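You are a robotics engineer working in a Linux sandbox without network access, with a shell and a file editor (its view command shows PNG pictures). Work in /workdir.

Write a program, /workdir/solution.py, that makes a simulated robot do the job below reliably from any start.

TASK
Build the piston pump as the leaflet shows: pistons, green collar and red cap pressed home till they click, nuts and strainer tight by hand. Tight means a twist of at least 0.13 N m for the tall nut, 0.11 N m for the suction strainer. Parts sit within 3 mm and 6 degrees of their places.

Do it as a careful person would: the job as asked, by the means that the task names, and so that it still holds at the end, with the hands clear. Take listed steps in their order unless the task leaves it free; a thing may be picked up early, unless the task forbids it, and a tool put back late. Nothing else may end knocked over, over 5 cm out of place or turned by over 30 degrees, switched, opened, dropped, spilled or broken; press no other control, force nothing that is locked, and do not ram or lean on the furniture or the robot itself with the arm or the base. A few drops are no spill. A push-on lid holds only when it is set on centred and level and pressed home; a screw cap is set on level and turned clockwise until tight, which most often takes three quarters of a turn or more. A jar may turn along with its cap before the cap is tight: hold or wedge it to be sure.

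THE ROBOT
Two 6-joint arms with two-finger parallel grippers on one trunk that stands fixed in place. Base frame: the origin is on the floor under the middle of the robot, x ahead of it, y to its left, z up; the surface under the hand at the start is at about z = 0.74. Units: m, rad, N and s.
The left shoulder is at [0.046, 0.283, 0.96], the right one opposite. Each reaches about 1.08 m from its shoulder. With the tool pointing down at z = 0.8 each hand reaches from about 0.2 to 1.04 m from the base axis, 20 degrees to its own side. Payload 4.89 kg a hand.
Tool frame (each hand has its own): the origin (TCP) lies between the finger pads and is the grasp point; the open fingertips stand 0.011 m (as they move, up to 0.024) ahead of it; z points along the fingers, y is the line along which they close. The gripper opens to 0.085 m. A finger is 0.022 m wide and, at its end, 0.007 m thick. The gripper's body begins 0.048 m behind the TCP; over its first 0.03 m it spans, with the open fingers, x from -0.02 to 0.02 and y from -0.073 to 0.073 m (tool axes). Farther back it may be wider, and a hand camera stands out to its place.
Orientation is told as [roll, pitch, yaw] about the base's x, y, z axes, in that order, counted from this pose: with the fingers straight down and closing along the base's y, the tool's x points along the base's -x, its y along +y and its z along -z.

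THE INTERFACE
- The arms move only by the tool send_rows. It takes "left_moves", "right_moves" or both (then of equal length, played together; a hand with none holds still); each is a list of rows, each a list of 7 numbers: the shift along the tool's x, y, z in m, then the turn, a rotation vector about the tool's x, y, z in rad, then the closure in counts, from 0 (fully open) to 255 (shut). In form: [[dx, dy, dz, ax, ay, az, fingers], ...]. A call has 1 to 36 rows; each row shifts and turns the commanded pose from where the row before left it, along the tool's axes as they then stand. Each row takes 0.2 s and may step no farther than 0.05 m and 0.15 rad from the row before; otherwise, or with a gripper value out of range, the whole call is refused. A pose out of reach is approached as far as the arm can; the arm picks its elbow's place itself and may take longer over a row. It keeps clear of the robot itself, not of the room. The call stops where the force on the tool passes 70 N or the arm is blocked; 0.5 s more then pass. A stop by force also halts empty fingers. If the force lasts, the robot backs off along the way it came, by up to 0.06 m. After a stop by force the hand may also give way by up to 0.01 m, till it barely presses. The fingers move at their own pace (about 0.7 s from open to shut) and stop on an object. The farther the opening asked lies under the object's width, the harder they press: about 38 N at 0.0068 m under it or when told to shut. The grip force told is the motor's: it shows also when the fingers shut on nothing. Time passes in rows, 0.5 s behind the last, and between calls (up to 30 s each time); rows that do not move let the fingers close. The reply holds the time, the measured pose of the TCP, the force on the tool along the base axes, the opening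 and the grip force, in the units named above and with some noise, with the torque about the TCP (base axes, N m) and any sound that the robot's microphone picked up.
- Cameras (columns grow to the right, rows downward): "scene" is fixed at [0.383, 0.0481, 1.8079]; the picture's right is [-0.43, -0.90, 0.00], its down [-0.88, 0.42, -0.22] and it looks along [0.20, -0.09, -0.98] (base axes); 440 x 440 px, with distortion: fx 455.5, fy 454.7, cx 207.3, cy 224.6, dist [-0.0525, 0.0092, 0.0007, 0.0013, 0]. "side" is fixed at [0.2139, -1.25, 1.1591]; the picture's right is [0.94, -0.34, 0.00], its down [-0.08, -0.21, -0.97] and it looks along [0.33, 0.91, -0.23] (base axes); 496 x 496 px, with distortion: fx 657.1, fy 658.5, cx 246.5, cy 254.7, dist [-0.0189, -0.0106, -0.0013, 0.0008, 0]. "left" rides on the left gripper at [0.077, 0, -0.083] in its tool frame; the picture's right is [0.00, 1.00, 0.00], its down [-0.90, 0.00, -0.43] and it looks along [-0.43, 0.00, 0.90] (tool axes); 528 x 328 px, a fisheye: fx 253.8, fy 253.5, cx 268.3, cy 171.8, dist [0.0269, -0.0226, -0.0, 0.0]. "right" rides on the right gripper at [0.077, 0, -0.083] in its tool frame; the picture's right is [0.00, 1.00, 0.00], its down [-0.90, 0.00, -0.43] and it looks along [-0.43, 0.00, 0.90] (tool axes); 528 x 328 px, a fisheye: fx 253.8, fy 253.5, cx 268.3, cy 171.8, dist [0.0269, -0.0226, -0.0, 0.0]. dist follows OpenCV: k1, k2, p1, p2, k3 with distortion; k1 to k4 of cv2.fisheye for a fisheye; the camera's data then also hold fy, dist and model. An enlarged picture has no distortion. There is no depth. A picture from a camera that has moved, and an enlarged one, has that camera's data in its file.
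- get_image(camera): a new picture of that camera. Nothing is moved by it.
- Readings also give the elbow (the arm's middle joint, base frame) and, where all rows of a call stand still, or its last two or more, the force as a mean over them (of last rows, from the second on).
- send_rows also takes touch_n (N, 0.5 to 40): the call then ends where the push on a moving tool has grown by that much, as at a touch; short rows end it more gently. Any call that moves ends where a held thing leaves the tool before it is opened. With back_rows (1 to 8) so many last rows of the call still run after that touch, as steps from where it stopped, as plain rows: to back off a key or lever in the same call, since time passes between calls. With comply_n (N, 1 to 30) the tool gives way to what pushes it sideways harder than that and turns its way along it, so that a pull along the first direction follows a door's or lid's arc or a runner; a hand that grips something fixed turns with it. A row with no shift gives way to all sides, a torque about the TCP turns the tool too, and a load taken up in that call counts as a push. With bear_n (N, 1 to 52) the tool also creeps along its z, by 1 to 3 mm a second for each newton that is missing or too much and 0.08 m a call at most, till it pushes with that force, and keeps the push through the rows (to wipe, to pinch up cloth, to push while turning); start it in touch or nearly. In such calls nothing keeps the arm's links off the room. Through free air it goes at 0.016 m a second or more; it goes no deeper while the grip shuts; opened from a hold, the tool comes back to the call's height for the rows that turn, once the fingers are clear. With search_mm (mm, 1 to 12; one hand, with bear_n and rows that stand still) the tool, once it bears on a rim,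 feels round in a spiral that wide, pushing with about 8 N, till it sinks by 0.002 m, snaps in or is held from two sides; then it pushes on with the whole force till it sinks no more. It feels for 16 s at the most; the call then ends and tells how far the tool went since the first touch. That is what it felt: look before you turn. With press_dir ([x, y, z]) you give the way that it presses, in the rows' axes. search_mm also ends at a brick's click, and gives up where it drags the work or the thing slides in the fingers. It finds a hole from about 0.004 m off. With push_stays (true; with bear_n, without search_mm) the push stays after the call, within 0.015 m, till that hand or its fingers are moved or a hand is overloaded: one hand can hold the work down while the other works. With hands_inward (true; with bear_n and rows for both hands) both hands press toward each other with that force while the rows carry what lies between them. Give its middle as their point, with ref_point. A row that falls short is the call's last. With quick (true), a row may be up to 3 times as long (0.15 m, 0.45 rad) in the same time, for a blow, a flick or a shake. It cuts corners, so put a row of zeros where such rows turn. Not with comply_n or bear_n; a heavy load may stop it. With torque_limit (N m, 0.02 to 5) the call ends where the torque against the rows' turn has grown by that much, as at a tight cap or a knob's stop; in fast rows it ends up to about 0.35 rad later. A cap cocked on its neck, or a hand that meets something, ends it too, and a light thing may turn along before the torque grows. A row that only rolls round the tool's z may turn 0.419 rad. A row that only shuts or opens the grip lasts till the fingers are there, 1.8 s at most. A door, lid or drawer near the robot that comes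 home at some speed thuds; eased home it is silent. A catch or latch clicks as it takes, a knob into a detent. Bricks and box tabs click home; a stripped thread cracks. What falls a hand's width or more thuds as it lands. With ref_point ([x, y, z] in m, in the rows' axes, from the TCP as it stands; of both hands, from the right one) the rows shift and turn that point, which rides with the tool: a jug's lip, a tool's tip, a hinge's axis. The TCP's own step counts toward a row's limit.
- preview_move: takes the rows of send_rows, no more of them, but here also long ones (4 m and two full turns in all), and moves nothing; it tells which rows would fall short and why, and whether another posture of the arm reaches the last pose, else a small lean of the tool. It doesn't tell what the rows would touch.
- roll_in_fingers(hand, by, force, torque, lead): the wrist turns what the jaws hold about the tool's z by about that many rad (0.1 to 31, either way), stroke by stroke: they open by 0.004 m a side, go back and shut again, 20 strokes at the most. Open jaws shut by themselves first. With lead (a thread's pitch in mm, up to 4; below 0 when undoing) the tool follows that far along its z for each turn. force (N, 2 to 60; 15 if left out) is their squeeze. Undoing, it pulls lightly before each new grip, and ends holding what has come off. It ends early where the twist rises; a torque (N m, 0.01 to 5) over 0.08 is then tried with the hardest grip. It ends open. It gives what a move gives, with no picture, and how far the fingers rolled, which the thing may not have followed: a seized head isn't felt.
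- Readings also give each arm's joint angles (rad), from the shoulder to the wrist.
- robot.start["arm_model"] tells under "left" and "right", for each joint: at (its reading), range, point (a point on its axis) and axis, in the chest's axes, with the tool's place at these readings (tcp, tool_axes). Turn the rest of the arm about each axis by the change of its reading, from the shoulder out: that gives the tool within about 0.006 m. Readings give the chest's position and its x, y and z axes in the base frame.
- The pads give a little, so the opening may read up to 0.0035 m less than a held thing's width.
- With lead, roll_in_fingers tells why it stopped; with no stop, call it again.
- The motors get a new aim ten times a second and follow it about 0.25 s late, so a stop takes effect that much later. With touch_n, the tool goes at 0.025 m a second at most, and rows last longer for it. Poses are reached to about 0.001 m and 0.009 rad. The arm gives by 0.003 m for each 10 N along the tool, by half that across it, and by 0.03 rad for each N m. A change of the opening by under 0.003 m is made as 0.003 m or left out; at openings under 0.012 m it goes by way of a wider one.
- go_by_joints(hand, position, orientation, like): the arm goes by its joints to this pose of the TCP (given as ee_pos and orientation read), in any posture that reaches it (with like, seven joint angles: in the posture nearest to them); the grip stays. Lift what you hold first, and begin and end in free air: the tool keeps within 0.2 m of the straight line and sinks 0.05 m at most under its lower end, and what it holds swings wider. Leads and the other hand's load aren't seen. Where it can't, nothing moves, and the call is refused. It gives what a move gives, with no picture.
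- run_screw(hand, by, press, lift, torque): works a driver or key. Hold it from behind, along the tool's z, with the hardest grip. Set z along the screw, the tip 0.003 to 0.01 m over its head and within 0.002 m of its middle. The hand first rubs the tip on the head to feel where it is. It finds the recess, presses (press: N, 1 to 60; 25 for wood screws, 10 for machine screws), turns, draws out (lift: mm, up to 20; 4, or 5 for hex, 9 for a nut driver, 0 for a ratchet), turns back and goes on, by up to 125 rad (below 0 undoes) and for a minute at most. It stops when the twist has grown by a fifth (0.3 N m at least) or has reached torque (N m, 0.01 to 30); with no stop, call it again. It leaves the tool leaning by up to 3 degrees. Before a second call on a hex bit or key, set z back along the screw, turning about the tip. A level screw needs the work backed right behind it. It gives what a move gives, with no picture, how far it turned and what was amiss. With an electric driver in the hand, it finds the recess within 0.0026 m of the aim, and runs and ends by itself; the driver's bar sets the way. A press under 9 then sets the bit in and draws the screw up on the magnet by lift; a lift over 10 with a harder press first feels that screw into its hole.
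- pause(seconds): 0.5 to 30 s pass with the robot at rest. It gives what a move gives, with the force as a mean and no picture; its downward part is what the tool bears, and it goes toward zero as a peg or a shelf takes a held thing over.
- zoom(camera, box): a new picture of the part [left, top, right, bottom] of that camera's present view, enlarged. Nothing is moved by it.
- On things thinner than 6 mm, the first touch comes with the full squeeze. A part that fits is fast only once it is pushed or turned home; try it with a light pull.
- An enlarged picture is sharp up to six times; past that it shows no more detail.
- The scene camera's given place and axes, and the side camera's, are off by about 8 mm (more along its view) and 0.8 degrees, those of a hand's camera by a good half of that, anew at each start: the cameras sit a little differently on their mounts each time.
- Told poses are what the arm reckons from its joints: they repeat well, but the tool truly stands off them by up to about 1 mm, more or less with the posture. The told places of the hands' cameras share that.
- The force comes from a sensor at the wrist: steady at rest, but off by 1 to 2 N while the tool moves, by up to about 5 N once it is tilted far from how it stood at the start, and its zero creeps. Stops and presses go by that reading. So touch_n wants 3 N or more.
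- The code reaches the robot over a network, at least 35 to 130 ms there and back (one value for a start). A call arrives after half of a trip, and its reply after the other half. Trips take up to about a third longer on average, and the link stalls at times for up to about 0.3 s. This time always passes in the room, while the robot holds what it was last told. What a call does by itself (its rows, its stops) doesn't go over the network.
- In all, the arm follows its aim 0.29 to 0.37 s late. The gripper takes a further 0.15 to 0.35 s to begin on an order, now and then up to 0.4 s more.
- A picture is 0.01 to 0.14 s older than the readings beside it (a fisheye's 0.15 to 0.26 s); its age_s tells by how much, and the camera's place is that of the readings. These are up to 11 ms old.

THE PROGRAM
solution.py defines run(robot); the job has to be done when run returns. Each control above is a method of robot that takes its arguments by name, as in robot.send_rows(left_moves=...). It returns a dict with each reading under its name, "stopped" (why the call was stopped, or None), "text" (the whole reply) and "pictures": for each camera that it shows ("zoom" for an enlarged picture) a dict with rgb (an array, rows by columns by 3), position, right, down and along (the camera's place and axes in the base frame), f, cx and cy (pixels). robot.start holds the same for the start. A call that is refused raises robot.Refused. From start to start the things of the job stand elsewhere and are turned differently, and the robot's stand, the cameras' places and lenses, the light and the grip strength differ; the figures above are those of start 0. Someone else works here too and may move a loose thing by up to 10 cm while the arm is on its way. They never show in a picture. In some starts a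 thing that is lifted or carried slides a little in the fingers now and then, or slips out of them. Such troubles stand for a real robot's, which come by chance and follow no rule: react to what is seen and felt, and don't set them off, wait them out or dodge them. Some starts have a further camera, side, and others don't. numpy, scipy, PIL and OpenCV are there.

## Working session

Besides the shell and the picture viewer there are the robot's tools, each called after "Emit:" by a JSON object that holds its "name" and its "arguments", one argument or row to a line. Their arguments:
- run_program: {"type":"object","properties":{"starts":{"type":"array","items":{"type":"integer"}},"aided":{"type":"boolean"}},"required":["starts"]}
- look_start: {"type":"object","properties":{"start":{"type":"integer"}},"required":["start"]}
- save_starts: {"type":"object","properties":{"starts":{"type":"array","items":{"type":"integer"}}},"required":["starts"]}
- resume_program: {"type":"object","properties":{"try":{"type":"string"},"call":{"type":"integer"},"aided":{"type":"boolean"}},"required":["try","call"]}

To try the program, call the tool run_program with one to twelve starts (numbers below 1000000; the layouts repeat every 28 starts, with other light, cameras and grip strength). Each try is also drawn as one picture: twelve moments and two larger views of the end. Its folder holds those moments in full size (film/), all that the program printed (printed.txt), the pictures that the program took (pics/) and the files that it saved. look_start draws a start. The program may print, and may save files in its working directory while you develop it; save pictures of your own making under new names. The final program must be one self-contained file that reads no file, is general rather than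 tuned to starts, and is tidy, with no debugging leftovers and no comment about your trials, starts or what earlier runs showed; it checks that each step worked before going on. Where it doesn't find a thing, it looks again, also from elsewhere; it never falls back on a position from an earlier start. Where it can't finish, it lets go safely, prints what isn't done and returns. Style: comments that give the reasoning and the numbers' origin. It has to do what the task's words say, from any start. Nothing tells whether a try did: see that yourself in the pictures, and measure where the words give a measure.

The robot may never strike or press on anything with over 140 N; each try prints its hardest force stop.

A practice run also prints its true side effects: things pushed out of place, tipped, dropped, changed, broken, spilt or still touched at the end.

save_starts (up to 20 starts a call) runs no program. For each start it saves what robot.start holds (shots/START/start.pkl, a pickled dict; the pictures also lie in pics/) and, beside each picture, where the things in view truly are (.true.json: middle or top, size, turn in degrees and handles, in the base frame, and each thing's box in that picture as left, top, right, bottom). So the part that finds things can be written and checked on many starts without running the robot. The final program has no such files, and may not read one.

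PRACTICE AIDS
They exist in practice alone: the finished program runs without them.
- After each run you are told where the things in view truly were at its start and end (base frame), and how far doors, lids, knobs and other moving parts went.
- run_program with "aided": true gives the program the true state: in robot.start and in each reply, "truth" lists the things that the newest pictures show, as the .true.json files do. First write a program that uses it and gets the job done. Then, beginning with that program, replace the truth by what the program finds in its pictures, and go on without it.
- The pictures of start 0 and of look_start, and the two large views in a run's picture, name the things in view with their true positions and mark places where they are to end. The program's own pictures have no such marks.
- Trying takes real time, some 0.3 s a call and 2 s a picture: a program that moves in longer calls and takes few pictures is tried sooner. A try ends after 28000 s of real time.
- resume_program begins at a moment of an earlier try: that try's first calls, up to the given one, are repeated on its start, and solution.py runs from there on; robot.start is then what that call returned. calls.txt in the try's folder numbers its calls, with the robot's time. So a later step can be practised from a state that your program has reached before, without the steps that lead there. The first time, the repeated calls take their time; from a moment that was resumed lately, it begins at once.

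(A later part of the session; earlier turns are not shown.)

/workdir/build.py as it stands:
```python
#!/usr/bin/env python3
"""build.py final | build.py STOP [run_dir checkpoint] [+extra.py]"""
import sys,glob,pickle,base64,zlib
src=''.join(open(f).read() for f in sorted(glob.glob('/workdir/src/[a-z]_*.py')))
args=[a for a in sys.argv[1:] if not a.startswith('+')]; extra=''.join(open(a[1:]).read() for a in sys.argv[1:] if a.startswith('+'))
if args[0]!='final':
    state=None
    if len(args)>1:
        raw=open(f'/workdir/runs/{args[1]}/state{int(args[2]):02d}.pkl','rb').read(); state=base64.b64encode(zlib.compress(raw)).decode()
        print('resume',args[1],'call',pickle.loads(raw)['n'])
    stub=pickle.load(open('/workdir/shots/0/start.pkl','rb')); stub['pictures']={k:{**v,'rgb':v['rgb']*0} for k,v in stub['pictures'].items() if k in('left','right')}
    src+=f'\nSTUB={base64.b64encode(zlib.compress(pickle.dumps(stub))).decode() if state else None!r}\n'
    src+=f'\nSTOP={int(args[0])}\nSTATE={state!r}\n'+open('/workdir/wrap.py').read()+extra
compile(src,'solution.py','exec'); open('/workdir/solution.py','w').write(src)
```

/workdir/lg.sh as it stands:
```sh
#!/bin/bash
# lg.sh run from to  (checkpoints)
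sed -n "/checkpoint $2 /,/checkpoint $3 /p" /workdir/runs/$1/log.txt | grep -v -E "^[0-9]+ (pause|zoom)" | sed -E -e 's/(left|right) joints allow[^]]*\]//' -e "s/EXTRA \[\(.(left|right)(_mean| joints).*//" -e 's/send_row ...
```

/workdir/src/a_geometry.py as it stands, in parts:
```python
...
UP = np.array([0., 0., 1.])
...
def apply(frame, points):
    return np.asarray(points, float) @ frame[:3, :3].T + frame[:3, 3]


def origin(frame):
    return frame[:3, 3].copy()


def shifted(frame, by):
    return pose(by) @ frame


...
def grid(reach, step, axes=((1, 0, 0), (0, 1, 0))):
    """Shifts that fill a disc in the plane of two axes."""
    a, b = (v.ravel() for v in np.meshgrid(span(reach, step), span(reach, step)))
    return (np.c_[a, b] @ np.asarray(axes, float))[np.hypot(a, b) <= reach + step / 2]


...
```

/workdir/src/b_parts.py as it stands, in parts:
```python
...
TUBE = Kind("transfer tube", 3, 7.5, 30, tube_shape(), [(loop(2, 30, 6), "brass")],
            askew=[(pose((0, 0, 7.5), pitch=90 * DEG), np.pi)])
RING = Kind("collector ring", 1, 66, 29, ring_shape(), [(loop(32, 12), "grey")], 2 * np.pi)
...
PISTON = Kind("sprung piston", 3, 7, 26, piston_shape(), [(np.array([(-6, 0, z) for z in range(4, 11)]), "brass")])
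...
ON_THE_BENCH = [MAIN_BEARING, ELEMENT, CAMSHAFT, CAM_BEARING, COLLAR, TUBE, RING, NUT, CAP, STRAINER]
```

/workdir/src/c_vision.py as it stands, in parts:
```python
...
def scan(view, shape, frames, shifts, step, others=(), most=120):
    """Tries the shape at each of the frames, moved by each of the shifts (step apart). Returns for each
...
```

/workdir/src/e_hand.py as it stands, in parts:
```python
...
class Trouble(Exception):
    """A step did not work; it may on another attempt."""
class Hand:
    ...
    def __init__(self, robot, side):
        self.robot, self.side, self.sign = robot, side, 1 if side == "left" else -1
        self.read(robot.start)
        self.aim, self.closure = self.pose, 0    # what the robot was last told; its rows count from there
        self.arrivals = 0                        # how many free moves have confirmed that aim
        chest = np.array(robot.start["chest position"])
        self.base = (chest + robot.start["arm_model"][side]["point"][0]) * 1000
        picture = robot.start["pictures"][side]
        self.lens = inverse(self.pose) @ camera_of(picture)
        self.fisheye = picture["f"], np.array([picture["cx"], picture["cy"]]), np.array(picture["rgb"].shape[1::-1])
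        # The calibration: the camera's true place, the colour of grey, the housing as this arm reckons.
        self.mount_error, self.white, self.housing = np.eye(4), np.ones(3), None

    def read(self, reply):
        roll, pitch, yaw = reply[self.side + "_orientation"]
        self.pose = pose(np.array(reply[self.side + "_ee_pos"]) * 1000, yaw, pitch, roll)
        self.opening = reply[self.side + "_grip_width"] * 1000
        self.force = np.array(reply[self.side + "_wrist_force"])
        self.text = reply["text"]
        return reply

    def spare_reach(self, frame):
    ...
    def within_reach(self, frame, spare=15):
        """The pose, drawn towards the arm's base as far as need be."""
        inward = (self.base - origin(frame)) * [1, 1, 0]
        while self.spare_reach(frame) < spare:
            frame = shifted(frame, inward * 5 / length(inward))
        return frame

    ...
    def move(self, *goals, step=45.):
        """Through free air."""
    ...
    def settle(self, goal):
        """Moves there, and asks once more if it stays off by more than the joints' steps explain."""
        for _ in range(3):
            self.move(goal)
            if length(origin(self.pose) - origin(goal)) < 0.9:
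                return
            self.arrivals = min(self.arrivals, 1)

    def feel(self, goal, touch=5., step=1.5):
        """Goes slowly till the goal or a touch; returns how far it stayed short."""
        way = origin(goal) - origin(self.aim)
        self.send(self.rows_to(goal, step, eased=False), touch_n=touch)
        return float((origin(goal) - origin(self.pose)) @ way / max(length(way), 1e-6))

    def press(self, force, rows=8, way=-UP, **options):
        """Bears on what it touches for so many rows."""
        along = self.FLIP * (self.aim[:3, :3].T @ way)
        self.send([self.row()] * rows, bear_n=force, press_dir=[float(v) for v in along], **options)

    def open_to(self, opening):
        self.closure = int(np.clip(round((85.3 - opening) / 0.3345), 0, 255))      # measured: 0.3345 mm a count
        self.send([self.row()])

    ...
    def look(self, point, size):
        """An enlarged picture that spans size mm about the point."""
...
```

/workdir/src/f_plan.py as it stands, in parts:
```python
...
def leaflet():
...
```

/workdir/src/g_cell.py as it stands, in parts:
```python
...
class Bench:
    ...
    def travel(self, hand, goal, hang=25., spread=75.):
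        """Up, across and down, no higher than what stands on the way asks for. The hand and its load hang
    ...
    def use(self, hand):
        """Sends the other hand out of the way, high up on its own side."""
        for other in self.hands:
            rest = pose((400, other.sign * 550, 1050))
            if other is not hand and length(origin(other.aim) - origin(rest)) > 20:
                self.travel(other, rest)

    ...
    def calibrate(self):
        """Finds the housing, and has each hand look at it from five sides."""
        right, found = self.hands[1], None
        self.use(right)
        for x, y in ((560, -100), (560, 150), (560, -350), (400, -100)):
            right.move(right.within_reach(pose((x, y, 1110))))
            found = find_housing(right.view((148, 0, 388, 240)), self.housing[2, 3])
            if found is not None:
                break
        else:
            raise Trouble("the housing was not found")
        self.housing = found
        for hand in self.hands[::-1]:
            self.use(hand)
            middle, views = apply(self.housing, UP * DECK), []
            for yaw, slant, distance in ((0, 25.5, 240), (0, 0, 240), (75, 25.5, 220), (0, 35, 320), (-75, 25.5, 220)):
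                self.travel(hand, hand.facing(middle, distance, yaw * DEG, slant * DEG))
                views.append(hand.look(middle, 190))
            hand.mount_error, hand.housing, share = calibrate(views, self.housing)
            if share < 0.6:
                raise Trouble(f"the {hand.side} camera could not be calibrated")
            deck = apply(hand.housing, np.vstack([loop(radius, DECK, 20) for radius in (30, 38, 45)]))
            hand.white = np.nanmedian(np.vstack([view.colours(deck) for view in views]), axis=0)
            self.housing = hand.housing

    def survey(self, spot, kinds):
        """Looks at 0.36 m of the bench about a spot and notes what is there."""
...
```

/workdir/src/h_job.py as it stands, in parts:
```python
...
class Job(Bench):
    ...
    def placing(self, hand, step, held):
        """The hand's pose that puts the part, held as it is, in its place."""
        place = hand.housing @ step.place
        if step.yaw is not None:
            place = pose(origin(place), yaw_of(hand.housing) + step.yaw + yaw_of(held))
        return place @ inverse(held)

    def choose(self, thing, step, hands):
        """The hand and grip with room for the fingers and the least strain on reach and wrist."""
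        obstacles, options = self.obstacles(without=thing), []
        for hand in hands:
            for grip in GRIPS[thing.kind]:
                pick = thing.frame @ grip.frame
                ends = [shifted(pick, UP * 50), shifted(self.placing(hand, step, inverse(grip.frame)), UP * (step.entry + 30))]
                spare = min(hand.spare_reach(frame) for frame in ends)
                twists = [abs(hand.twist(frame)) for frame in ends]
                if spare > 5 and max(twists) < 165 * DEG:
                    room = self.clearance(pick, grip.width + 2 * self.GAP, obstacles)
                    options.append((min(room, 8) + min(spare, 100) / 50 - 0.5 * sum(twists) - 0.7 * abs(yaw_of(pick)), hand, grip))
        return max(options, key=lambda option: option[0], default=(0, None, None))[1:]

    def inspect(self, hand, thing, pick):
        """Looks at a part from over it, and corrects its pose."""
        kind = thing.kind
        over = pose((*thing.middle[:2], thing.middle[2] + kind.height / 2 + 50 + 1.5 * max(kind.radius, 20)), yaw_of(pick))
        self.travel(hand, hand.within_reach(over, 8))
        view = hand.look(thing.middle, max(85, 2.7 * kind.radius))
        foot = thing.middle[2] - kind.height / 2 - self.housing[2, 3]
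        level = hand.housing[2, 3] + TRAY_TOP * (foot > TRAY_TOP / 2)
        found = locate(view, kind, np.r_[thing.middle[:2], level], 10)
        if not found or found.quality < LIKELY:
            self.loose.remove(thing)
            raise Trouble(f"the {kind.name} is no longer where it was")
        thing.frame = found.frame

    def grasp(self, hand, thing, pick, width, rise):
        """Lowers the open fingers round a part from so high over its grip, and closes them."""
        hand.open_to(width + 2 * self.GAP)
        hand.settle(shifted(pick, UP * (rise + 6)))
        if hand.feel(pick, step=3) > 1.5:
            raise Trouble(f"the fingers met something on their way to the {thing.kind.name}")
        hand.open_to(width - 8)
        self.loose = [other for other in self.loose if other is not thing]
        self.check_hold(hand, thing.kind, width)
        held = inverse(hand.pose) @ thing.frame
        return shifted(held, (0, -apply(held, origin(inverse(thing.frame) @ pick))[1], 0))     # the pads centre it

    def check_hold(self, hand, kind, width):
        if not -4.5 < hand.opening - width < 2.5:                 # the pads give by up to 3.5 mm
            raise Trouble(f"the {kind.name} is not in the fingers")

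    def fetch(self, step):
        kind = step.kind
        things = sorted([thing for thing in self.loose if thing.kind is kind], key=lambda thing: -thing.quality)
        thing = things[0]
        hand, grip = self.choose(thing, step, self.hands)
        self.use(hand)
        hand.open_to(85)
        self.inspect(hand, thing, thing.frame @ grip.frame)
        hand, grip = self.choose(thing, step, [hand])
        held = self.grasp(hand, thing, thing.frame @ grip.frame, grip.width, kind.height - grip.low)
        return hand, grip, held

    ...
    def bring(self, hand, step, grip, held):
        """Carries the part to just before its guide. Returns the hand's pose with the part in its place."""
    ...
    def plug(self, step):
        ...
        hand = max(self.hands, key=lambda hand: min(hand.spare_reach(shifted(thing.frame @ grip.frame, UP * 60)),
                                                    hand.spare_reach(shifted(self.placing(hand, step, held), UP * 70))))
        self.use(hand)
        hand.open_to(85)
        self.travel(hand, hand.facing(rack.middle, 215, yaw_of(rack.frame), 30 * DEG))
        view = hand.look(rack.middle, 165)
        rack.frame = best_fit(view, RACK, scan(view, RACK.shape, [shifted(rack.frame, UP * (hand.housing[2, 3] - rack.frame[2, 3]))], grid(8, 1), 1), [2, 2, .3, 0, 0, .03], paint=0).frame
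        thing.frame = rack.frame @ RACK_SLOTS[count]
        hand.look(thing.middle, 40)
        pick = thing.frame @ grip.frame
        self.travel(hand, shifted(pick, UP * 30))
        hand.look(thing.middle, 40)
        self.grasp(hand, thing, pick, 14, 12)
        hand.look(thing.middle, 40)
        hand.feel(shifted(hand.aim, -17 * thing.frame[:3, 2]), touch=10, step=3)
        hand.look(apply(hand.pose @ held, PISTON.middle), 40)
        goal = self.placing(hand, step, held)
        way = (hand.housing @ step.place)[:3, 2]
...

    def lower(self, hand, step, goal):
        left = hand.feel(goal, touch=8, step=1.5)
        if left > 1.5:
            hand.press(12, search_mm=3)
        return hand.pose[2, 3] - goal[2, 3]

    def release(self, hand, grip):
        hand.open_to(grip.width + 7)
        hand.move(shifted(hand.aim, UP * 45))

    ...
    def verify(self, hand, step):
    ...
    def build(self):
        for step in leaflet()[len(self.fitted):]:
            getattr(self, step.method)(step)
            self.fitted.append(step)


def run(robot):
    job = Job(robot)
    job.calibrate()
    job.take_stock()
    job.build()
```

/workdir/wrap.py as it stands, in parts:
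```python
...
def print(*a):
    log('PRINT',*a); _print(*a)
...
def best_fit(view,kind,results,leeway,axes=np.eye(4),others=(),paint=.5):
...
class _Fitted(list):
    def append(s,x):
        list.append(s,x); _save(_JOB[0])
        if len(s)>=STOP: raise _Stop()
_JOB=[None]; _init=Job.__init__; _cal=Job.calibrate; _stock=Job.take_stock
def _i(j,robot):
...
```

```bash
cd /workdir && mkdir -p bak && cp -r src bak/src_a && python3 - <<'E'
s=open('src/e_hand.py').read()
s=s.replace('''        self.text = reply["text"]
''','''        self.text = reply["text"]
        self.sounds += reply.get("heard") or ""
''').replace('''        self.read(robot.start)
''','''        self.sounds = ""
        self.read(robot.start)
''')
open('src/e_hand.py','w').write(s)
s=open('src/h_job.py').read()
a=s.index('        hand.look(thing.middle, 40)\n        pick = thing.frame'); b=s.index('    def lower(')
s=s[:a]+'''        pick = thing.frame @ grip.frame
        self.travel(hand, shifted(pick, UP * 30))
        self.grasp(hand, thing, pick, 14, 12)
        hand.feel(shifted(hand.aim, -17 * thing.frame[:3, 2]), touch=10, step=3)
        goal = self.placing(hand, step, held)
        way = (hand.housing @ step.place)[:3, 2]
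        before = shifted(goal, -way * (step.entry + 3))
        self.travel(hand, shifted(before, UP * 25), 32, 75)
        hand.settle(before)
        hand.feel(shifted(goal, way * 1), touch=8, step=1)
        hand.sounds = ""
        for force in (16, 22, 28):
            hand.press(force, 5, way)
            if "snap" in hand.sounds:
                break
        hand.look(apply(hand.pose @ held, PISTON.middle), 40)
        hand.open_to(21)
        hand.move(shifted(hand.aim, UP * 50))
        hand.look(apply(hand.housing @ step.place, PISTON.middle), 40)

    def snap(self, step):
        hand, grip, held = self.fetch(step)
        goal = self.bring(hand, step, grip, held)
        self.lower(hand, step, goal)
        hand.sounds = ""
        for force in (16, 22, 28):
            hand.press(force, 5)
            if "snap" in hand.sounds or "click" in hand.sounds:
                break
        self.release(hand, grip)
        self.verify(hand, step)

    def screw(self, step):
        hand, grip, held = self.fetch(step)
        goal = self.bring(hand, step, grip, held)
        hand.feel(shifted(goal, UP * (step.entry - 6)), touch=5, step=1)
        hand.look(apply(hand.pose @ held, step.kind.middle), 60)
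        for _ in range(4):
            hand.read(hand.robot.roll_in_fingers(hand=hand.side, by=20, torque=0.17, lead=1.5))
            hand.aim, hand.arrivals = hand.pose, 0
            hand.look(apply(hand.pose @ held, step.kind.middle), 60)
            if "twist" in hand.text or "tight" in hand.text:
                break
        self.release(hand, grip)
        self.verify(hand, step)

'''+s[b:]
open('src/h_job.py','w').write(s)
E
./build.py 13 011_start0 4
```

```text
resume 011_start0 call 177
```

Emit:
{"name": "resume_program", "arguments": {
  "try": "011_start0",
  "call": 177
}}

```text
start 0: the program ran to its end; ended at 473 s after 94 calls; force stops 0; side effects: none; picture: runs/014_start0/film.png
truly, at the start (base frame, m): main bearing middle [0.609, 0.325, 0.746], turned -16.0 degrees; camshaft middle [0.755, -0.184, 0.772], turned -125.0 degrees; cam bearing middle [0.463, 0.159, 0.747], turned 38.0 degrees; pump element middle [0.506, 0.086, 0.753], turned 172.0 degrees; transfer tube middle [0.571, -0.22, 0.755], turned -106.0 degrees; pump element middle [0.664, 0.154, 0.753], turned -174.0 degrees; transfer tube middle [0.557, -0.333, 0.755], turned 67.0 degrees; pump element middle [0.695, 0.322, 0.753], turned -163.0 degrees; transfer tube middle [0.765, -0.295, 0.755], turned -46.0 degrees; collector ring middle [0.687, -0.418, 0.755], turned -175.0 degrees; sprung piston middle [0.735, 0.266, 0.758], turned -90.0 degrees; tall nut middle [0.644, -0.224, 0.762], turned -84.0 degrees; sprung piston middle [0.735, 0.22, 0.758], turned -90.0 degrees; tall nut middle [0.688, -0.212, 0.762], turned -84.0 degrees; sprung piston middle [0.735, 0.174, 0.758], turned -90.0 degrees; tall nut middle [0.641, -0.275, 0.762], turned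 -88.0 degrees
truly, at the end (base frame, m): main bearing middle [0.635, -0.016, 0.773], turned -16.0 degrees; camshaft middle [0.635, -0.018, 0.789], turned -93.0 degrees; cam bearing middle [0.505, 0.122, 0.747], turned 34.0 degrees; pump element middle [0.685, -0.015, 0.787], turned 169.0 degrees; transfer tube middle [0.571, -0.22, 0.755], turned -106.0 degrees; pump element middle [0.609, -0.06, 0.787], turned 53.0 degrees; transfer tube middle [0.557, -0.333, 0.755], turned 67.0 degrees; pump element middle [0.609, 0.029, 0.787], turned -42.0 degrees; transfer tube middle [0.765, -0.295, 0.755], turned -46.0 degrees; collector ring middle [0.687, -0.418, 0.755], turned -175.0 degrees; sprung piston middle [0.617, -0.047, 0.788], turned 150.0 degrees; tall nut middle [0.644, -0.224, 0.762], turned -84.0 degrees; sprung piston middle [0.617, 0.016, 0.788], turned 30.0 degrees; tall nut middle [0.688, -0.212, 0.762], turned -84.0 degrees; sprung piston middle [0.67, -0.015, 0.788], turned -90.0 degrees; tall nut middle [0.641, -0.275, 0.762], turned -88.0 degrees
held = self.fetch(step)
                       ~~~~~~~~~~^^^^^^
  File "solution.py", line 1018, in fetch
    held = self.grasp(hand, thing, thing.frame @ grip.frame, grip.width, kind.height - grip.low)
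  File "solution.py", line 1001, in grasp
    self.check_hold(hand, thing.kind, width)
    ~~~~~~~~~~~~~~~^^^^^^^^^^^^^^^^^^^^^^^^^
  File "solution.py", line 1007, in check_hold
    raise Trouble(f"the {kind.name} is not in the fingers")
<run_path>.Trouble: the cam bearing is not in the fingers

fitted 8 calls 271 real 151
```

```bash
cd /workdir && sed -i 's|^_JOB=\[None\]|_JOB=[None]|; s|_N\[0\]=st\[.n.\]$|_N[0]=st["n"]; log(f"==== checkpoint {st[chr(102)+chr(105)+chr(116)+chr(116)+chr(101)+chr(100)]} resumed")|' wrap.py && grep -n "resumed" wrap.py; (echo "==== checkpoint 4 "; cat runs/014_start0/log.txt) > /tmp/l && cp /tmp/l runs/014_start0/log.txt; W=250 ./lg.sh 014_start0 4 7 | grep -E "bear_n|touch_n=8|checkp"; W=230 ./lg.sh 014_start0 7 9 | grep -v "^  *File\|~~\|^    "
```

```text
71:        st=pickle.loads(zlib.decompress(base64.b64decode(STATE))); _N[0]=st["n"]; log(f"==== checkpoint {st[chr(102)+chr(105)+chr(116)+chr(116)+chr(101)+chr(100)]} resumed")
==== checkpoint 4 
191 left=18 touch_n=8 c=237 | t330 at[15.3 0.1 67.2 -0.2 -13.7 0.1] err[-0.8 0.1 0.4] F[-5.8 -0.9 -1.9] Tq[0.02 0.02 0.01] w14.1 f38.4 
192 left=5 bear_n=16 press_dir=[-0.97 -0. 0.24] c=237 | t332 at[16.7 -0.8 67. -0.2 -13.2 0.1] err[0.6 -0.8 0.2] F[-15.9 -0.9 0.3] Tq[0. 0.13 0.03] w14.1 f37.9 || heard: snap EXTRA [('heard', 'snap')]
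==== checkpoint 5 call 198 real 35s
211 left=18 touch_n=8 c=237 | t366 at[-7.7 12.7 67.6 120.1 -13.6 0.2] err[0.4 -1.2 0.8] F[0.4 -5.3 -1.] Tq[-0.21 -0.02 0.09] w14.1 f26.1 
212 left=5 bear_n=16 press_dir=[-0.97 -0. 0.24] c=237 | t368 at[-8.4 13.9 68.7 120.1 -13.2 0.] err[-0.3 -0. 1.9] F[6.5 -12.9 -1.7] Tq[-0.36 -0.15 0.04] w14.1 f26.6 
213 left=5 bear_n=22 press_dir=[-0.97 -0. 0.23] c=237 | t369 at[-10.2 16.6 68.5 120.1 -13. 0.] err[-1.8 2.7 -0.2] F[6.3 -18.5 -2.2] Tq[-0.44 -0.29 0.02] w14.1 f25.6 || heard: snap EXTRA [('heard', 'snap')]
==== checkpoint 6 call 219 real 73s
232 left=19 touch_n=8 c=237 | t406 at[-7.9 -13.2 66.5 -120.4 -13.9 0.1] err[0.1 0.7 -0.3] F[-0.7 1.7 0.4] Tq[-0.11 -0.05 0.] w14.1 f26.2 
233 left=5 bear_n=16 press_dir=[-0.97 0. 0.24] c=237 | t408 at[-9.1 -15.5 66.9 -120.2 -13.2 0.] err[-1.1 -1.6 0.1] F[4.7 16.3 0.4] Tq[0.06 -0.18 0.] w14.1 f26.4 
234 left=5 bear_n=22 press_dir=[-0.97 0. 0.23] c=237 | t410 at[-11. -17.4 66.5 -120.2 -13. -0.1] err[-1.9 -1.9 -0.4] F[6.5 19.3 0.1] Tq[0.2 -0.11 -0.04] w14.1 f26.7 || heard: snap EXTRA [('heard', 'snap')]
==== checkpoint 7 call 240 real 110s
==== checkpoint 7 call 240 real 110s
241 left=26 c=192 | t422 at[-233.5 567.3 309.5 -0.2 0.2 0.] err[1.8 2. -1.3] F[-0.9 -0.2 0.1] Tq[0.02 -0.13 0.] w20.7 f0.0 
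242 right=1 c=1 | t422 at[-233.1 -534.5 310.3 0.3 -0.1 -0.] err[-0.3 0.3 0.1] F[0.3 -0.5 -0.4] Tq[0.06 0.05 0.] w85.2 f0.0 
243 right=18 c=1 | t427 at[120.6 -165.5 144.3 1.6 0.1 0.2] err[-0.5 1.4 0.3] F[0.6 -0.3 0.] Tq[0.05 0.08 0.] w85.2 f0.1 
 fit@245 camshaft scan 0.78 q 0.89 in housing [121.6 -166.7 -0. -122.4 -0. -0.] in hand [1. -1.7 -144.3 -124.1 -0.2 0.2]
246 right=1 c=183 | t430 at[120.5 -165.7 144.3 1.6 0. 0.3] err[-0.1 -0.2 0.] F[0.7 -0.3 -0.3] Tq[0.04 0.09 0.] w24.0 f0.1 
247 right=2 c=183 | t431 at[121.2 -167. 94.8 -2.4 -0.1 -0.] err[-0.4 -0.4 0.3] F[0.6 0. -0.6] Tq[-0.01 0.07 0.02] w24.0 f0.0 
248 right=9 touch_n=5.0 c=183 | t434 at[121.8 -167.2 70. -2.4 -0.1 -0.] err[0.2 -0.6 -0.5] F[0.3 -0.3 0.6] Tq[0.03 0.05 0.01] w24.0 f0.0 
249 right=1 c=237 | t435 at[121.8 -167.2 69.9 -2.4 -0.1 -0.] err[0.2 -0.6 -0.6] F[-0.4 0.2 0.5] Tq[-0.01 -0.01 0.01] w13.5 f26.2 
250 right=14 c=237 | t438 at[0.1 0.1 115.5 30. -0.1 -0.2] err[-0.1 -0. -0.7] F[0.7 -0.6 -1.5] Tq[0.1 0.1 -0.01] w13.5 f26.5 
 fit@252 camshaft scan 0.66 q 0.77 in housing [-0.4 -0.7 45.4 -90. -0. 0.] in hand [-0.9 -0.1 -70. -120.1 0.1 -0.2]
253 right=1 c=237 | t441 at[0.1 -0. 111.1 30. -0.1 -0.2] err[-0.4 -0.6 -0.2] F[0.7 -0.3 -1.6] Tq[0.04 0.1 0.02] w13.5 f26.2 
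254 right=18 touch_n=8 c=237 | t445 at[0.3 0.1 86.8 30. -0.1 -0.2] err[-0.2 -0.5 1.5] F[-0.3 0.4 3.1] Tq[-0.11 0.09 0.01] w13.5 f25.9 
255 right=1 c=192 | t448 at[0.3 -0. 86.8 30. -0.1 -0.2] err[-0.2 -0.6 1.5] F[0.5 0.5 -0.3] Tq[-0.07 0.08 0.02] w21.3 f0.1 
256 right=2 c=192 | t449 at[0.2 -0.1 130.5 30. -0.1 -0.2] err[-0.3 -0.7 0.2] F[1. -0.2 -0.7] Tq[0.02 0.13 0.] w21.3 f0.1 
257 right=1 c=1 | t451 at[0.2 -0.1 130.6 30. -0.1 -0.2] err[-0.2 -0.6 0.2] F[0.6 0. -0.8] Tq[0.01 0.09 -0.01] w85.2 f0.1 
258 right=2 c=1 | t452 at[0.1 -0.1 149.9 30. -0.1 -0.2] err[0.1 -0.1 -0.1] F[0.7 -0.3 -0.7] Tq[0.03 0.11 0.01] w85.2 f0.1 
 fit@260 camshaft scan 0.75 q 0.86 in housing [-0.1 -0.4 16.7 -90. -0. -0.2] in hand [-0.8 0.2 -133.3 -120. 0.1 -0.4]
==== checkpoint 8 call 260 real 140s
261 right=21 c=1 | t459 at[-233.2 -534.5 311.2 0.1 -0.3 -0.1] err[-0.4 0.3 1.] F[0.6 -0.1 -0.8] Tq[0. 0.08 0.] w85.2 f0.0 
262 left=1 c=1 | t460 at[-233.6 567.2 309.5 -0.2 0.2 0.] err[0.8 0.9 -0.6] F[-0.3 -0.6 -0.5] Tq[0.07 -0.03 0.] w84.3 f0.0 
263 left=16 c=1 | t464 at[-172.3 174.4 94.5 -0.3 0.3 0.] err[-0. 0.3 0.5] F[-0.6 0.1 0.1] Tq[-0.03 -0.08 0.] w84.3 f0.0 
 fit@265 cam bearing scan 0.95 q 0.96 in housing [-171.8 174.4 0. -0.1 0. -0.] in hand [0.6 -0.3 -94.5 0.3 -0.2 -0.]
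266 left=1 c=112 | t467 at[-172.1 174.7 94.6 -0.3 0.2 0.] err[0.2 0.5 0.4] F[-0.4 0.3 0.] Tq[-0.06 -0.06 0.] w47.7 f0.0 
267 left=2 c=112 | t468 at[-171.2 173.9 43.5 0.1 -0.2 -0.2] err[0.6 -0.5 0.5] F[-0.4 0.3 0.4] Tq[-0.04 -0.07 0.01] w47.7 f0.0 
268 left=1 c=112 | t469 at[-171.3 173.9 43.6 0.1 -0.2 -0.3] err[0.5 -0.5 0.6] F[-0.2 0.3 0.4] Tq[-0.06 -0.03 0.01] w47.7 f0.1 
269 left=1 c=112 | t470 at[-171.9 174.5 42.6 -0.3 0.2 0.] err[-0.1 0.1 -0.4] F[-0.3 0.1 -0.2] Tq[-0.02 -0.04 0.02] w47.7 f0.1 
270 left=4 touch_n=5.0 c=112 | t472 at[-172. 174.4 30.8 0.2 0.2 0.] err[-0.2 -0. -0.2] F[-0.7 0.7 0.8] Tq[-0.11 -0.1 0.02] w47.7 f0.2 
271 left=1 c=165 | t473 at[-172. 174.4 30.8 0.2 0.2 0.] err[-0.2 -0. -0.2] F[-0.7 0.5 0.6] Tq[-0.08 -0.11 0.01] w30.3 f0.1 
Traceback (most recent call last):
<run_path>.Trouble: the cam bearing is not in the fingers
```

```bash
cd /workdir && python3 - <<'E'
s=open('src/h_job.py').read()
s=s.replace('''        for step in leaflet()[len(self.fitted):]:
            getattr(self, step.method)(step)
            self.fitted.append(step)
''','''        for step in leaflet()[len(self.fitted):]:
            for attempt in range(3):
                try:
                    getattr(self, step.method)(step)
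                    break
                except Trouble as trouble:
                    print(trouble)
                    if attempt == 2 or "no longer" not in str(trouble):
                        raise
                    self.survey((self.last - origin(self.housing))[:2], ON_THE_BENCH)
            self.fitted.append(step)
''')
s=s.replace('''        hand.settle(shifted(pick, UP * (rise + 6)))
''','''        hand.settle(shifted(pick, UP * (rise + 6)))
        if thing.kind is not PISTON:
            view = hand.look(thing.middle, max(60, 2.7 * thing.kind.radius))
            found = best_fit(view, thing.kind, scan(view, thing.kind.shape, [thing.frame], grid(3, 0.7), 0.7), [1, 1, .3, 0, 0, .03], paint=0)
            if not found or found.quality < 0.5:
                self.loose.remove(thing)
                hand.move(shifted(hand.aim, UP * 40))
                raise Trouble(f"the {thing.kind.name} is no longer where it was")
''')
s=s.replace('''        thing = things[0]
''','''        thing = things[0]
        self.last = thing.middle
''')
s=s.replace('''        self.release(hand, grip)
        self.verify(hand, step)

    def verify''','''        if step.kind in (TUBE, RING):
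            hand.press(20, 6)
        self.release(hand, grip)
        self.verify(hand, step)

    def verify''')
open('src/h_job.py','w').write(s)
s=open('src/g_cell.py').read()
s=s.replace('''        self.use(hand)
        self.travel(hand, hand.within_reach(frame))
''','''        self.use(hand)
        self.travel(hand, hand.within_reach(frame))
        if hand.closure > 1:
            hand.open_to(85)
''')
open('src/g_cell.py','w').write(s)
E
sed -i 's/for h,d in zip(j.hands,st\[.hands.\]): h.__dict__.update(d)/for h,d in zip(j.hands,st["hands"]): h.__dict__.update(d)/' wrap.py; head -3 runs/014_start0/calls.txt; tail -2 runs/014_start0/calls.txt; ./build.py 14 014_start0 8
```

```text
1 3.1 s send_rows
2 4.8 s send_rows
3 5.9 s pause
270 471.6 s send_rows
271 473.1 s send_rows
resume 014_start0 call 260
```

Emit:
{"name": "resume_program", "arguments": {
  "try": "014_start0",
  "call": 260
}}

```text
start 0: the program ran to its end; ended at 448 s after 1 calls; force stops 0; side effects: none; picture: runs/015_start0/film.png
truly, at the start (base frame, m): main bearing middle [0.609, 0.325, 0.746], turned -16.0 degrees; camshaft middle [0.755, -0.184, 0.772], turned -125.0 degrees; cam bearing middle [0.463, 0.159, 0.747], turned 38.0 degrees; pump element middle [0.506, 0.086, 0.753], turned 172.0 degrees; transfer tube middle [0.571, -0.22, 0.755], turned -106.0 degrees; pump element middle [0.664, 0.154, 0.753], turned -174.0 degrees; transfer tube middle [0.557, -0.333, 0.755], turned 67.0 degrees; pump element middle [0.695, 0.322, 0.753], turned -163.0 degrees; transfer tube middle [0.765, -0.295, 0.755], turned -46.0 degrees; collector ring middle [0.687, -0.418, 0.755], turned -175.0 degrees; sprung piston middle [0.735, 0.266, 0.758], turned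 -90.0 degrees; tall nut middle [0.644, -0.224, 0.762], turned -84.0 degrees; sprung piston middle [0.735, 0.22, 0.758], turned -90.0 degrees; tall nut middle [0.688, -0.212, 0.762], turned -84.0 degrees; sprung piston middle [0.735, 0.174, 0.758], turned -90.0 degrees; tall nut middle [0.641, -0.275, 0.762], turned -88.0 degrees
truly, at the end (base frame, m): main bearing middle [0.635, -0.015, 0.773], turned -16.0 degrees; camshaft middle [0.755, -0.184, 0.772], turned -125.0 degrees; cam bearing middle [0.463, 0.159, 0.747], turned 38.0 degrees; pump element middle [0.685, -0.015, 0.787], turned 179.0 degrees; transfer tube middle [0.571, -0.22, 0.755], turned -106.0 degrees; pump element middle [0.609, -0.059, 0.787], turned 51.0 degrees; transfer tube middle [0.557, -0.333, 0.755], turned 67.0 degrees; pump element middle [0.609, 0.029, 0.787], turned -50.0 degrees; transfer tube middle [0.765, -0.295, 0.755], turned -46.0 degrees; collector ring middle [0.687, -0.418, 0.755], turned -175.0 degrees; sprung piston middle [0.689, 0.246, 0.747], turned 93.0 degrees; tall nut middle [0.644, -0.224, 0.762], turned -84.0 degrees; sprung piston middle [0.617, 0.016, 0.788], turned 30.0 degrees; tall nut middle [0.688, -0.212, 0.762], turned -84.0 degrees; sprung piston middle [0.67, -0.015, 0.788], turned -90.0 degrees; tall nut middle [0.641, -0.275, 0.762], turned -88.0 degrees
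the right arm did not get where it was sent: out of reach
(other, rest)
    ~~~~~~~~~~~^^^^^^^^^^^^^
  File "solution.py", line 891, in travel
    hand.move(*[b for a, b in zip(legs, legs[1:]) if not np.allclose(a, b, atol=0.01)] or [goal])
    ~~~~~~~~~^^^^^^^^^^^^^^^^^^^^^^^^^^^^^^^^^^^^^^^^^^^^^^^^^^^^^^^^^^^^^^^^^^^^^^^^^^^^^^^^^^^^
  File "solution.py", line 735, in move
    raise Trouble(f"the {self.side} arm did not get where it was sent: {stopped or 'out of reach'}")
<run_path>.Trouble: the right arm did not get where it was sent: out of reach

fitted 8 calls 261 real 102
```

View /workdir/runs/015_start0/film.png

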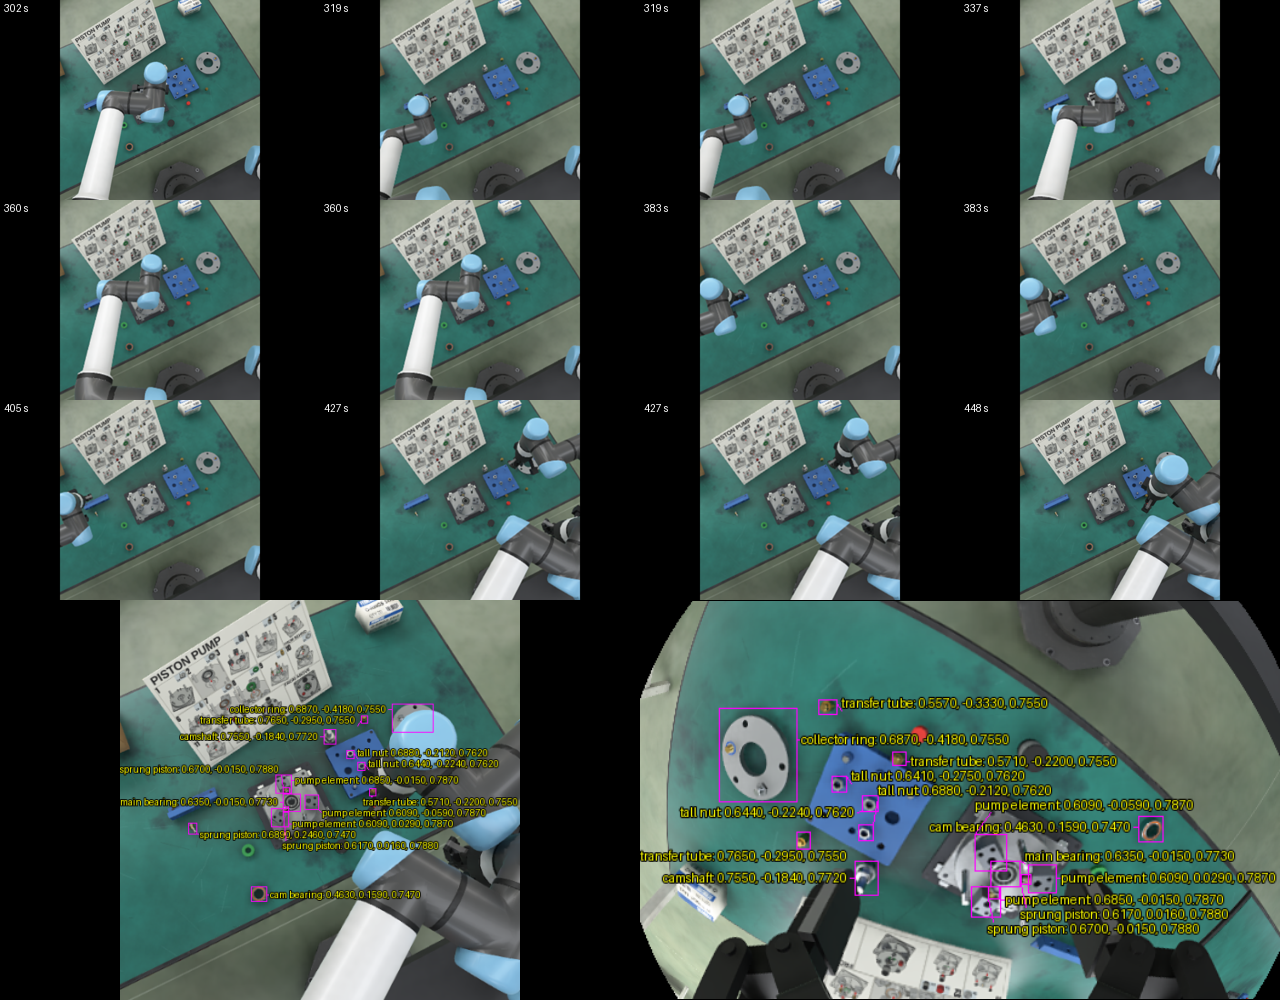

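```bash
cd /workdir && head -3 runs/015_start0/log.txt | cut -c1-300; paste runs/014_start0/calls.txt runs/015_start0/calls.txt | sed -n '170,262p' | awk 'NR%4==1'
```

```text
==== checkpoint 8 resumed
261  right=21 c=1 | t448 at[-128.9 -147.1  302.4   32.5   -0.4   -0. ] err[104.8 387.4  -7.8] F[ 0.3 -0.1 -0.5] Tq[0.01 0.05 0.  ] w85.2 f0.1 || right hand out of reach, approached as far as the arm can: row 3 (row 3: the arm would meet the other arm; short by 0.003 m and 0.0 rad) EXTRA [('right han
PRINT the right arm did not get where it was sent: out of reach
170 290.3 s send_rows	170 290.3 s send_rows
174 299.5 s send_rows	174 299.5 s send_rows
178 303.4 s send_rows	178 303.4 s send_rows
182 311.9 s send_rows	182 311.9 s send_rows
186 318.8 s send_rows	186 318.8 s send_rows
190 326.0 s send_rows	190 326.0 s send_rows
194 333.3 s zoom	194 333.3 s zoom
198 337.8 s zoom	198 337.8 s zoom
202 343.6 s zoom	202 343.6 s zoom
206 350.4 s send_rows	206 350.4 s send_rows
210 361.5 s send_rows	210 361.5 s send_rows
214 370.4 s pause	214 370.4 s pause
218 374.8 s pause	218 374.8 s pause
222 384.2 s pause	222 384.2 s pause
226 388.6 s send_rows	226 388.6 s send_rows
230 400.9 s send_rows	230 395.9 s send_rows
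234 409.8 s send_rows	234 404.8 s send_rows
238 414.2 s send_rows	238 408.4 s send_rows
242 422.5 s send_rows	242 417.4 s send_rows
246 429.8 s send_rows	246 423.9 s send_rows
250 438.4 s send_rows	250 432.5 s send_rows
254 444.9 s send_rows	254 439.0 s send_rows
258 452.0 s send_rows	258 444.6 s send_rows
262 460.3 s send_rows	
```

```bash
cd /workdir && ./build.py 19
```

```text
(no output)
```

Emit:
{"name": "run_program", "arguments": {
  "starts": [0,3,5,7]
}}

```text
start 0: the program ran to its end; ended at 364 s after 209 calls; force stops 0; side effects: none; picture: runs/016_start0/film.png
truly, at the start (base frame, m): main bearing middle [0.609, 0.325, 0.746], turned -16.0 degrees; camshaft middle [0.755, -0.184, 0.772], turned -125.0 degrees; cam bearing middle [0.463, 0.159, 0.747], turned 38.0 degrees; pump element middle [0.506, 0.086, 0.753], turned 172.0 degrees; transfer tube middle [0.571, -0.22, 0.755], turned -106.0 degrees; pump element middle [0.664, 0.154, 0.753], turned -174.0 degrees; transfer tube middle [0.557, -0.333, 0.755], turned 67.0 degrees; pump element middle [0.695, 0.322, 0.753], turned -163.0 degrees; transfer tube middle [0.765, -0.295, 0.755], turned -46.0 degrees; collector ring middle [0.687, -0.418, 0.755], turned -175.0 degrees; sprung piston middle [0.735, 0.266, 0.758], turned -90.0 degrees; tall nut middle [0.644, -0.224, 0.762], turned -84.0 degrees; sprung piston middle [0.735, 0.22, 0.758], turned -90.0 degrees; tall nut middle [0.688, -0.212, 0.762], turned -84.0 degrees; sprung piston middle [0.735, 0.174, 0.758], turned -90.0 degrees; tall nut middle [0.641, -0.275, 0.762], turned -88.0 degrees
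truly, at the end (base frame, m): main bearing middle [0.635, -0.015, 0.773], turned -17.0 degrees; camshaft middle [0.755, -0.184, 0.772], turned -125.0 degrees; cam bearing middle [0.463, 0.159, 0.747], turned 38.0 degrees; pump element middle [0.686, -0.015, 0.787], turned 173.0 degrees; transfer tube middle [0.571, -0.22, 0.755], turned -106.0 degrees; pump element middle [0.609, 0.029, 0.787], turned -45.0 degrees; transfer tube middle [0.557, -0.333, 0.755], turned 67.0 degrees; pump element middle [0.609, -0.059, 0.787], turned 52.0 degrees; transfer tube middle [0.765, -0.295, 0.755], turned -46.0 degrees; collector ring middle [0.687, -0.418, 0.755], turned -175.0 degrees; sprung piston middle [0.674, 0.165, 0.747], turned 160.0 degrees; tall nut middle [0.644, -0.224, 0.762], turned -84.0 degrees; sprung piston middle [0.617, 0.016, 0.788], turned 30.0 degrees; tall nut middle [0.688, -0.212, 0.762], turned -84.0 degrees; sprung piston middle [0.67, -0.015, 0.788], turned -90.0 degrees; tall nut middle [0.641, -0.275, 0.762], turned -88.0 degrees
the pump element is no longer where it was
the left arm did not get where it was sent: stopped in row 15 (left hand): the held thing left the tool; the commanded pose is now the measured one
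and.move(*[b for a, b in zip(legs, legs[1:]) if not np.allclose(a, b, atol=0.01)] or [goal])
    ~~~~~~~~~^^^^^^^^^^^^^^^^^^^^^^^^^^^^^^^^^^^^^^^^^^^^^^^^^^^^^^^^^^^^^^^^^^^^^^^^^^^^^^^^^^^^
  File "solution.py", line 735, in move
    raise Trouble(f"the {self.side} arm did not get where it was sent: {stopped or 'out of reach'}")
<run_path>.Trouble: the left arm did not get where it was sent: stopped in row 15 (left hand): the held thing left the tool; the commanded pose is now the measured one

fitted 6 calls 209 real 387

start 3: the program ran to its end; ended at 542 s after 283 calls; force stops 0; side effects: none; picture: runs/016_start3/film.png
truly, at the start (base frame, m): main bearing middle [0.403, -0.112, 0.746], turned -72.0 degrees; camshaft middle [0.382, -0.312, 0.772], turned 37.0 degrees; cam bearing middle [0.522, 0.231, 0.747], turned 147.0 degrees; pump element middle [0.578, 0.064, 0.753], turned -146.0 degrees; transfer tube middle [0.475, -0.013, 0.755], turned -137.0 degrees; pump element middle [0.636, 0.002, 0.753], turned 161.0 degrees; transfer tube middle [0.338, -0.2, 0.755], turned -99.0 degrees; pump element middle [0.429, 0.189, 0.753], turned -153.0 degrees; transfer tube middle [0.372, -0.204, 0.755], turned 168.0 degrees; collector ring middle [0.661, -0.489, 0.755], turned -82.0 degrees; sprung piston middle [0.635, 0.166, 0.758], turned -90.0 degrees; tall nut middle [0.586, -0.325, 0.762], turned -55.0 degrees; sprung piston middle [0.635, 0.12, 0.758], turned -90.0 degrees; tall nut middle [0.523, -0.339, 0.762], turned -57.0 degrees; sprung piston middle [0.635, 0.074, 0.758], turned -90.0 degrees; tall nut middle [0.566, -0.368, 0.762], turned -93.0 degrees
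truly, at the end (base frame, m): main bearing middle [0.535, -0.115, 0.773], turned 4.0 degrees; camshaft middle [0.535, -0.117, 0.789], turned -86.0 degrees; cam bearing middle [0.535, -0.117, 0.788], turned 148.0 degrees; pump element middle [0.585, -0.115, 0.787], turned 170.0 degrees; transfer tube middle [0.475, -0.013, 0.755], turned -137.0 degrees; pump element middle [0.509, -0.16, 0.787], turned 51.0 degrees; transfer tube middle [0.338, -0.2, 0.755], turned -99.0 degrees; pump element middle [0.509, -0.071, 0.787], turned -42.0 degrees; transfer tube middle [0.372, -0.204, 0.755], turned 168.0 degrees; collector ring middle [0.661, -0.489, 0.755], turned -82.0 degrees; sprung piston middle [0.517, -0.147, 0.788], turned 150.0 degrees; tall nut middle [0.586, -0.325, 0.762], turned -55.0 degrees; sprung piston middle [0.516, -0.085, 0.788], turned 30.0 degrees; tall nut middle [0.523, -0.339, 0.762], turned -57.0 degrees; sprung piston middle [0.568, -0.115, 0.788], turned -90.0 degrees; tall nut middle [0.566, -0.368, 0.762], turned -93.0 degrees
the green collar is no longer where it was
the green collar is no longer where it was
the green collar is no longer where it was
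tep.method)(step)
    ~~~~~~~~~~~~~~~~~~~~~~~~~~^^^^^^
  File "solution.py", line 1085, in snap
    hand, grip, held = self.fetch(step)
                       ~~~~~~~~~~^^^^^^
  File "solution.py", line 1026, in fetch
    self.inspect(hand, thing, thing.frame @ grip.frame)
    ~~~~~~~~~~~~^^^^^^^^^^^^^^^^^^^^^^^^^^^^^^^^^^^^^^^
  File "solution.py", line 992, in inspect
    raise Trouble(f"the {kind.name} is no longer where it was")
<run_path>.Trouble: the green collar is no longer where it was

fitted 9 calls 283 real 588

start 5: the program ran to its end; ended at 413 s after 214 calls; force stops 0; side effects: radial piston is still touched; radial piston is still touched; picture: runs/016_start5/film.png
truly, at the start (base frame, m): main bearing middle [0.598, 0.002, 0.746], turned -119.0 degrees; camshaft middle [0.4, -0.269, 0.772], turned 53.0 degrees; cam bearing middle [0.416, 0.097, 0.747], turned -85.0 degrees; pump element middle [0.477, 0.032, 0.753], turned -160.0 degrees; transfer tube middle [0.774, -0.053, 0.755], turned 50.0 degrees; pump element middle [0.563, 0.102, 0.753], turned -179.0 degrees; transfer tube middle [0.752, -0.362, 0.755], turned -108.0 degrees; pump element middle [0.544, 0.226, 0.753], turned -139.0 degrees; transfer tube middle [0.463, -0.321, 0.755], turned 173.0 degrees; collector ring middle [0.527, -0.592, 0.755], turned 35.0 degrees; sprung piston middle [0.685, 0.166, 0.758], turned -90.0 degrees; tall nut middle [0.569, -0.292, 0.762], turned -86.0 degrees; sprung piston middle [0.685, 0.12, 0.758], turned -90.0 degrees; tall nut middle [0.605, -0.329, 0.762], turned -101.0 degrees; sprung piston middle [0.685, 0.074, 0.758], turned -90.0 degrees; tall nut middle [0.596, -0.371, 0.762], turned -81.0 degrees
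truly, at the end (base frame, m): main bearing middle [0.585, -0.115, 0.773], turned 152.0 degrees; camshaft middle [0.4, -0.269, 0.772], turned 53.0 degrees; cam bearing middle [0.416, 0.097, 0.747], turned -85.0 degrees; pump element middle [0.56, -0.07, 0.787], turned -24.0 degrees; transfer tube middle [0.774, -0.053, 0.755], turned 50.0 degrees; pump element middle [0.56, -0.159, 0.787], turned 52.0 degrees; transfer tube middle [0.752, -0.362, 0.755], turned -108.0 degrees; pump element middle [0.636, -0.115, 0.787], turned 144.0 degrees; transfer tube middle [0.463, -0.321, 0.755], turned 173.0 degrees; collector ring middle [0.527, -0.592, 0.755], turned 35.0 degrees; sprung piston middle [0.583, -0.13, 0.8], turned 148.0 degrees; tall nut middle [0.569, -0.292, 0.762], turned -86.0 degrees; sprung piston middle [0.576, -0.098, 0.788], turned 31.0 degrees; tall nut middle [0.605, -0.329, 0.762], turned -101.0 degrees; sprung piston middle [0.621, -0.115, 0.788], turned -90.0 degrees; tall nut middle [0.596, -0.371, 0.762], turned -81.0 degrees
the pump element is no longer where it was
the left arm did not get where it was sent: out of reach
e "solution.py", line 1144, in build
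    getattr(self, step.method)(step)
    ~~~~~~~~~~~~~~~~~~~~~~~~~~^^^^^^
  File "solution.py", line 1072, in plug
    hand.settle(before)
    ~~~~~~~~~~~^^^^^^^^
  File "solution.py", line 744, in settle
    self.move(goal)
    ~~~~~~~~~^^^^^^
  File "solution.py", line 735, in move
    raise Trouble(f"the {self.side} arm did not get where it was sent: {stopped or 'out of reach'}")
<run_path>.Trouble: the left arm did not get where it was sent: out of reach

fitted 6 calls 214 real 438

start 7: the program ran to its end; ended at 401 s after 230 calls; force stops 0; side effects: radial piston is still touched; radial piston is still touched; picture: runs/016_start7/film.png
truly, at the start (base frame, m): main bearing middle [0.535, -0.084, 0.746], turned -155.0 degrees; camshaft middle [0.863, -0.229, 0.772], turned -165.0 degrees; cam bearing middle [0.86, -0.067, 0.747], turned 124.0 degrees; pump element middle [0.634, 0.044, 0.753], turned -166.0 degrees; transfer tube middle [0.572, -0.336, 0.755], turned 122.0 degrees; pump element middle [0.555, 0.09, 0.753], turned 149.0 degrees; transfer tube middle [0.807, -0.232, 0.755], turned 16.0 degrees; pump element middle [0.556, 0.159, 0.753], turned 178.0 degrees; transfer tube middle [0.875, -0.125, 0.755], turned -43.0 degrees; collector ring middle [0.645, -0.529, 0.755], turned -44.0 degrees; sprung piston middle [0.785, 0.166, 0.758], turned -90.0 degrees; tall nut middle [0.653, -0.282, 0.77], turned -90.0 degrees; sprung piston middle [0.785, 0.12, 0.758], turned -90.0 degrees; tall nut middle [0.711, -0.308, 0.762], turned -116.0 degrees; sprung piston middle [0.785, 0.074, 0.758], turned -90.0 degrees; tall nut middle [0.644, -0.361, 0.762], turned -109.0 degrees
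truly, at the end (base frame, m): main bearing middle [0.685, -0.115, 0.773], turned -154.0 degrees; camshaft middle [0.863, -0.229, 0.772], turned -165.0 degrees; cam bearing middle [0.86, -0.067, 0.747], turned 124.0 degrees; pump element middle [0.736, -0.115, 0.787], turned 119.0 degrees; transfer tube middle [0.572, -0.336, 0.755], turned 122.0 degrees; pump element middle [0.659, -0.159, 0.787], turned 51.0 degrees; transfer tube middle [0.807, -0.232, 0.755], turned 16.0 degrees; pump element middle [0.659, -0.07, 0.787], turned -10.0 degrees; transfer tube middle [0.875, -0.125, 0.755], turned -43.0 degrees; collector ring middle [0.645, -0.529, 0.755], turned -44.0 degrees; sprung piston middle [0.676, -0.134, 0.801], turned 152.0 degrees; tall nut middle [0.653, -0.282, 0.77], turned -90.0 degrees; sprung piston middle [0.676, -0.096, 0.787], turned 32.0 degrees; tall nut middle [0.711, -0.308, 0.762], turned -116.0 degrees; sprung piston middle [0.719, -0.115, 0.788], turned -90.0 degrees; tall nut middle [0.644, -0.361, 0.762], turned -109.0 degrees
the left arm did not get where it was sent: out of reach
e "solution.py", line 1144, in build
    getattr(self, step.method)(step)
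    ~~~~~~~~~~~~~~~~~~~~~~~~~~^^^^^^
  File "solution.py", line 1072, in plug
    hand.settle(before)
    ~~~~~~~~~~~^^^^^^^^
  File "solution.py", line 744, in settle
    self.move(goal)
    ~~~~~~~~~^^^^^^
  File "solution.py", line 735, in move
    raise Trouble(f"the {self.side} arm did not get where it was sent: {stopped or 'out of reach'}")
<run_path>.Trouble: the left arm did not get where it was sent: out of reach

fitted 6 calls 230 real 436
```

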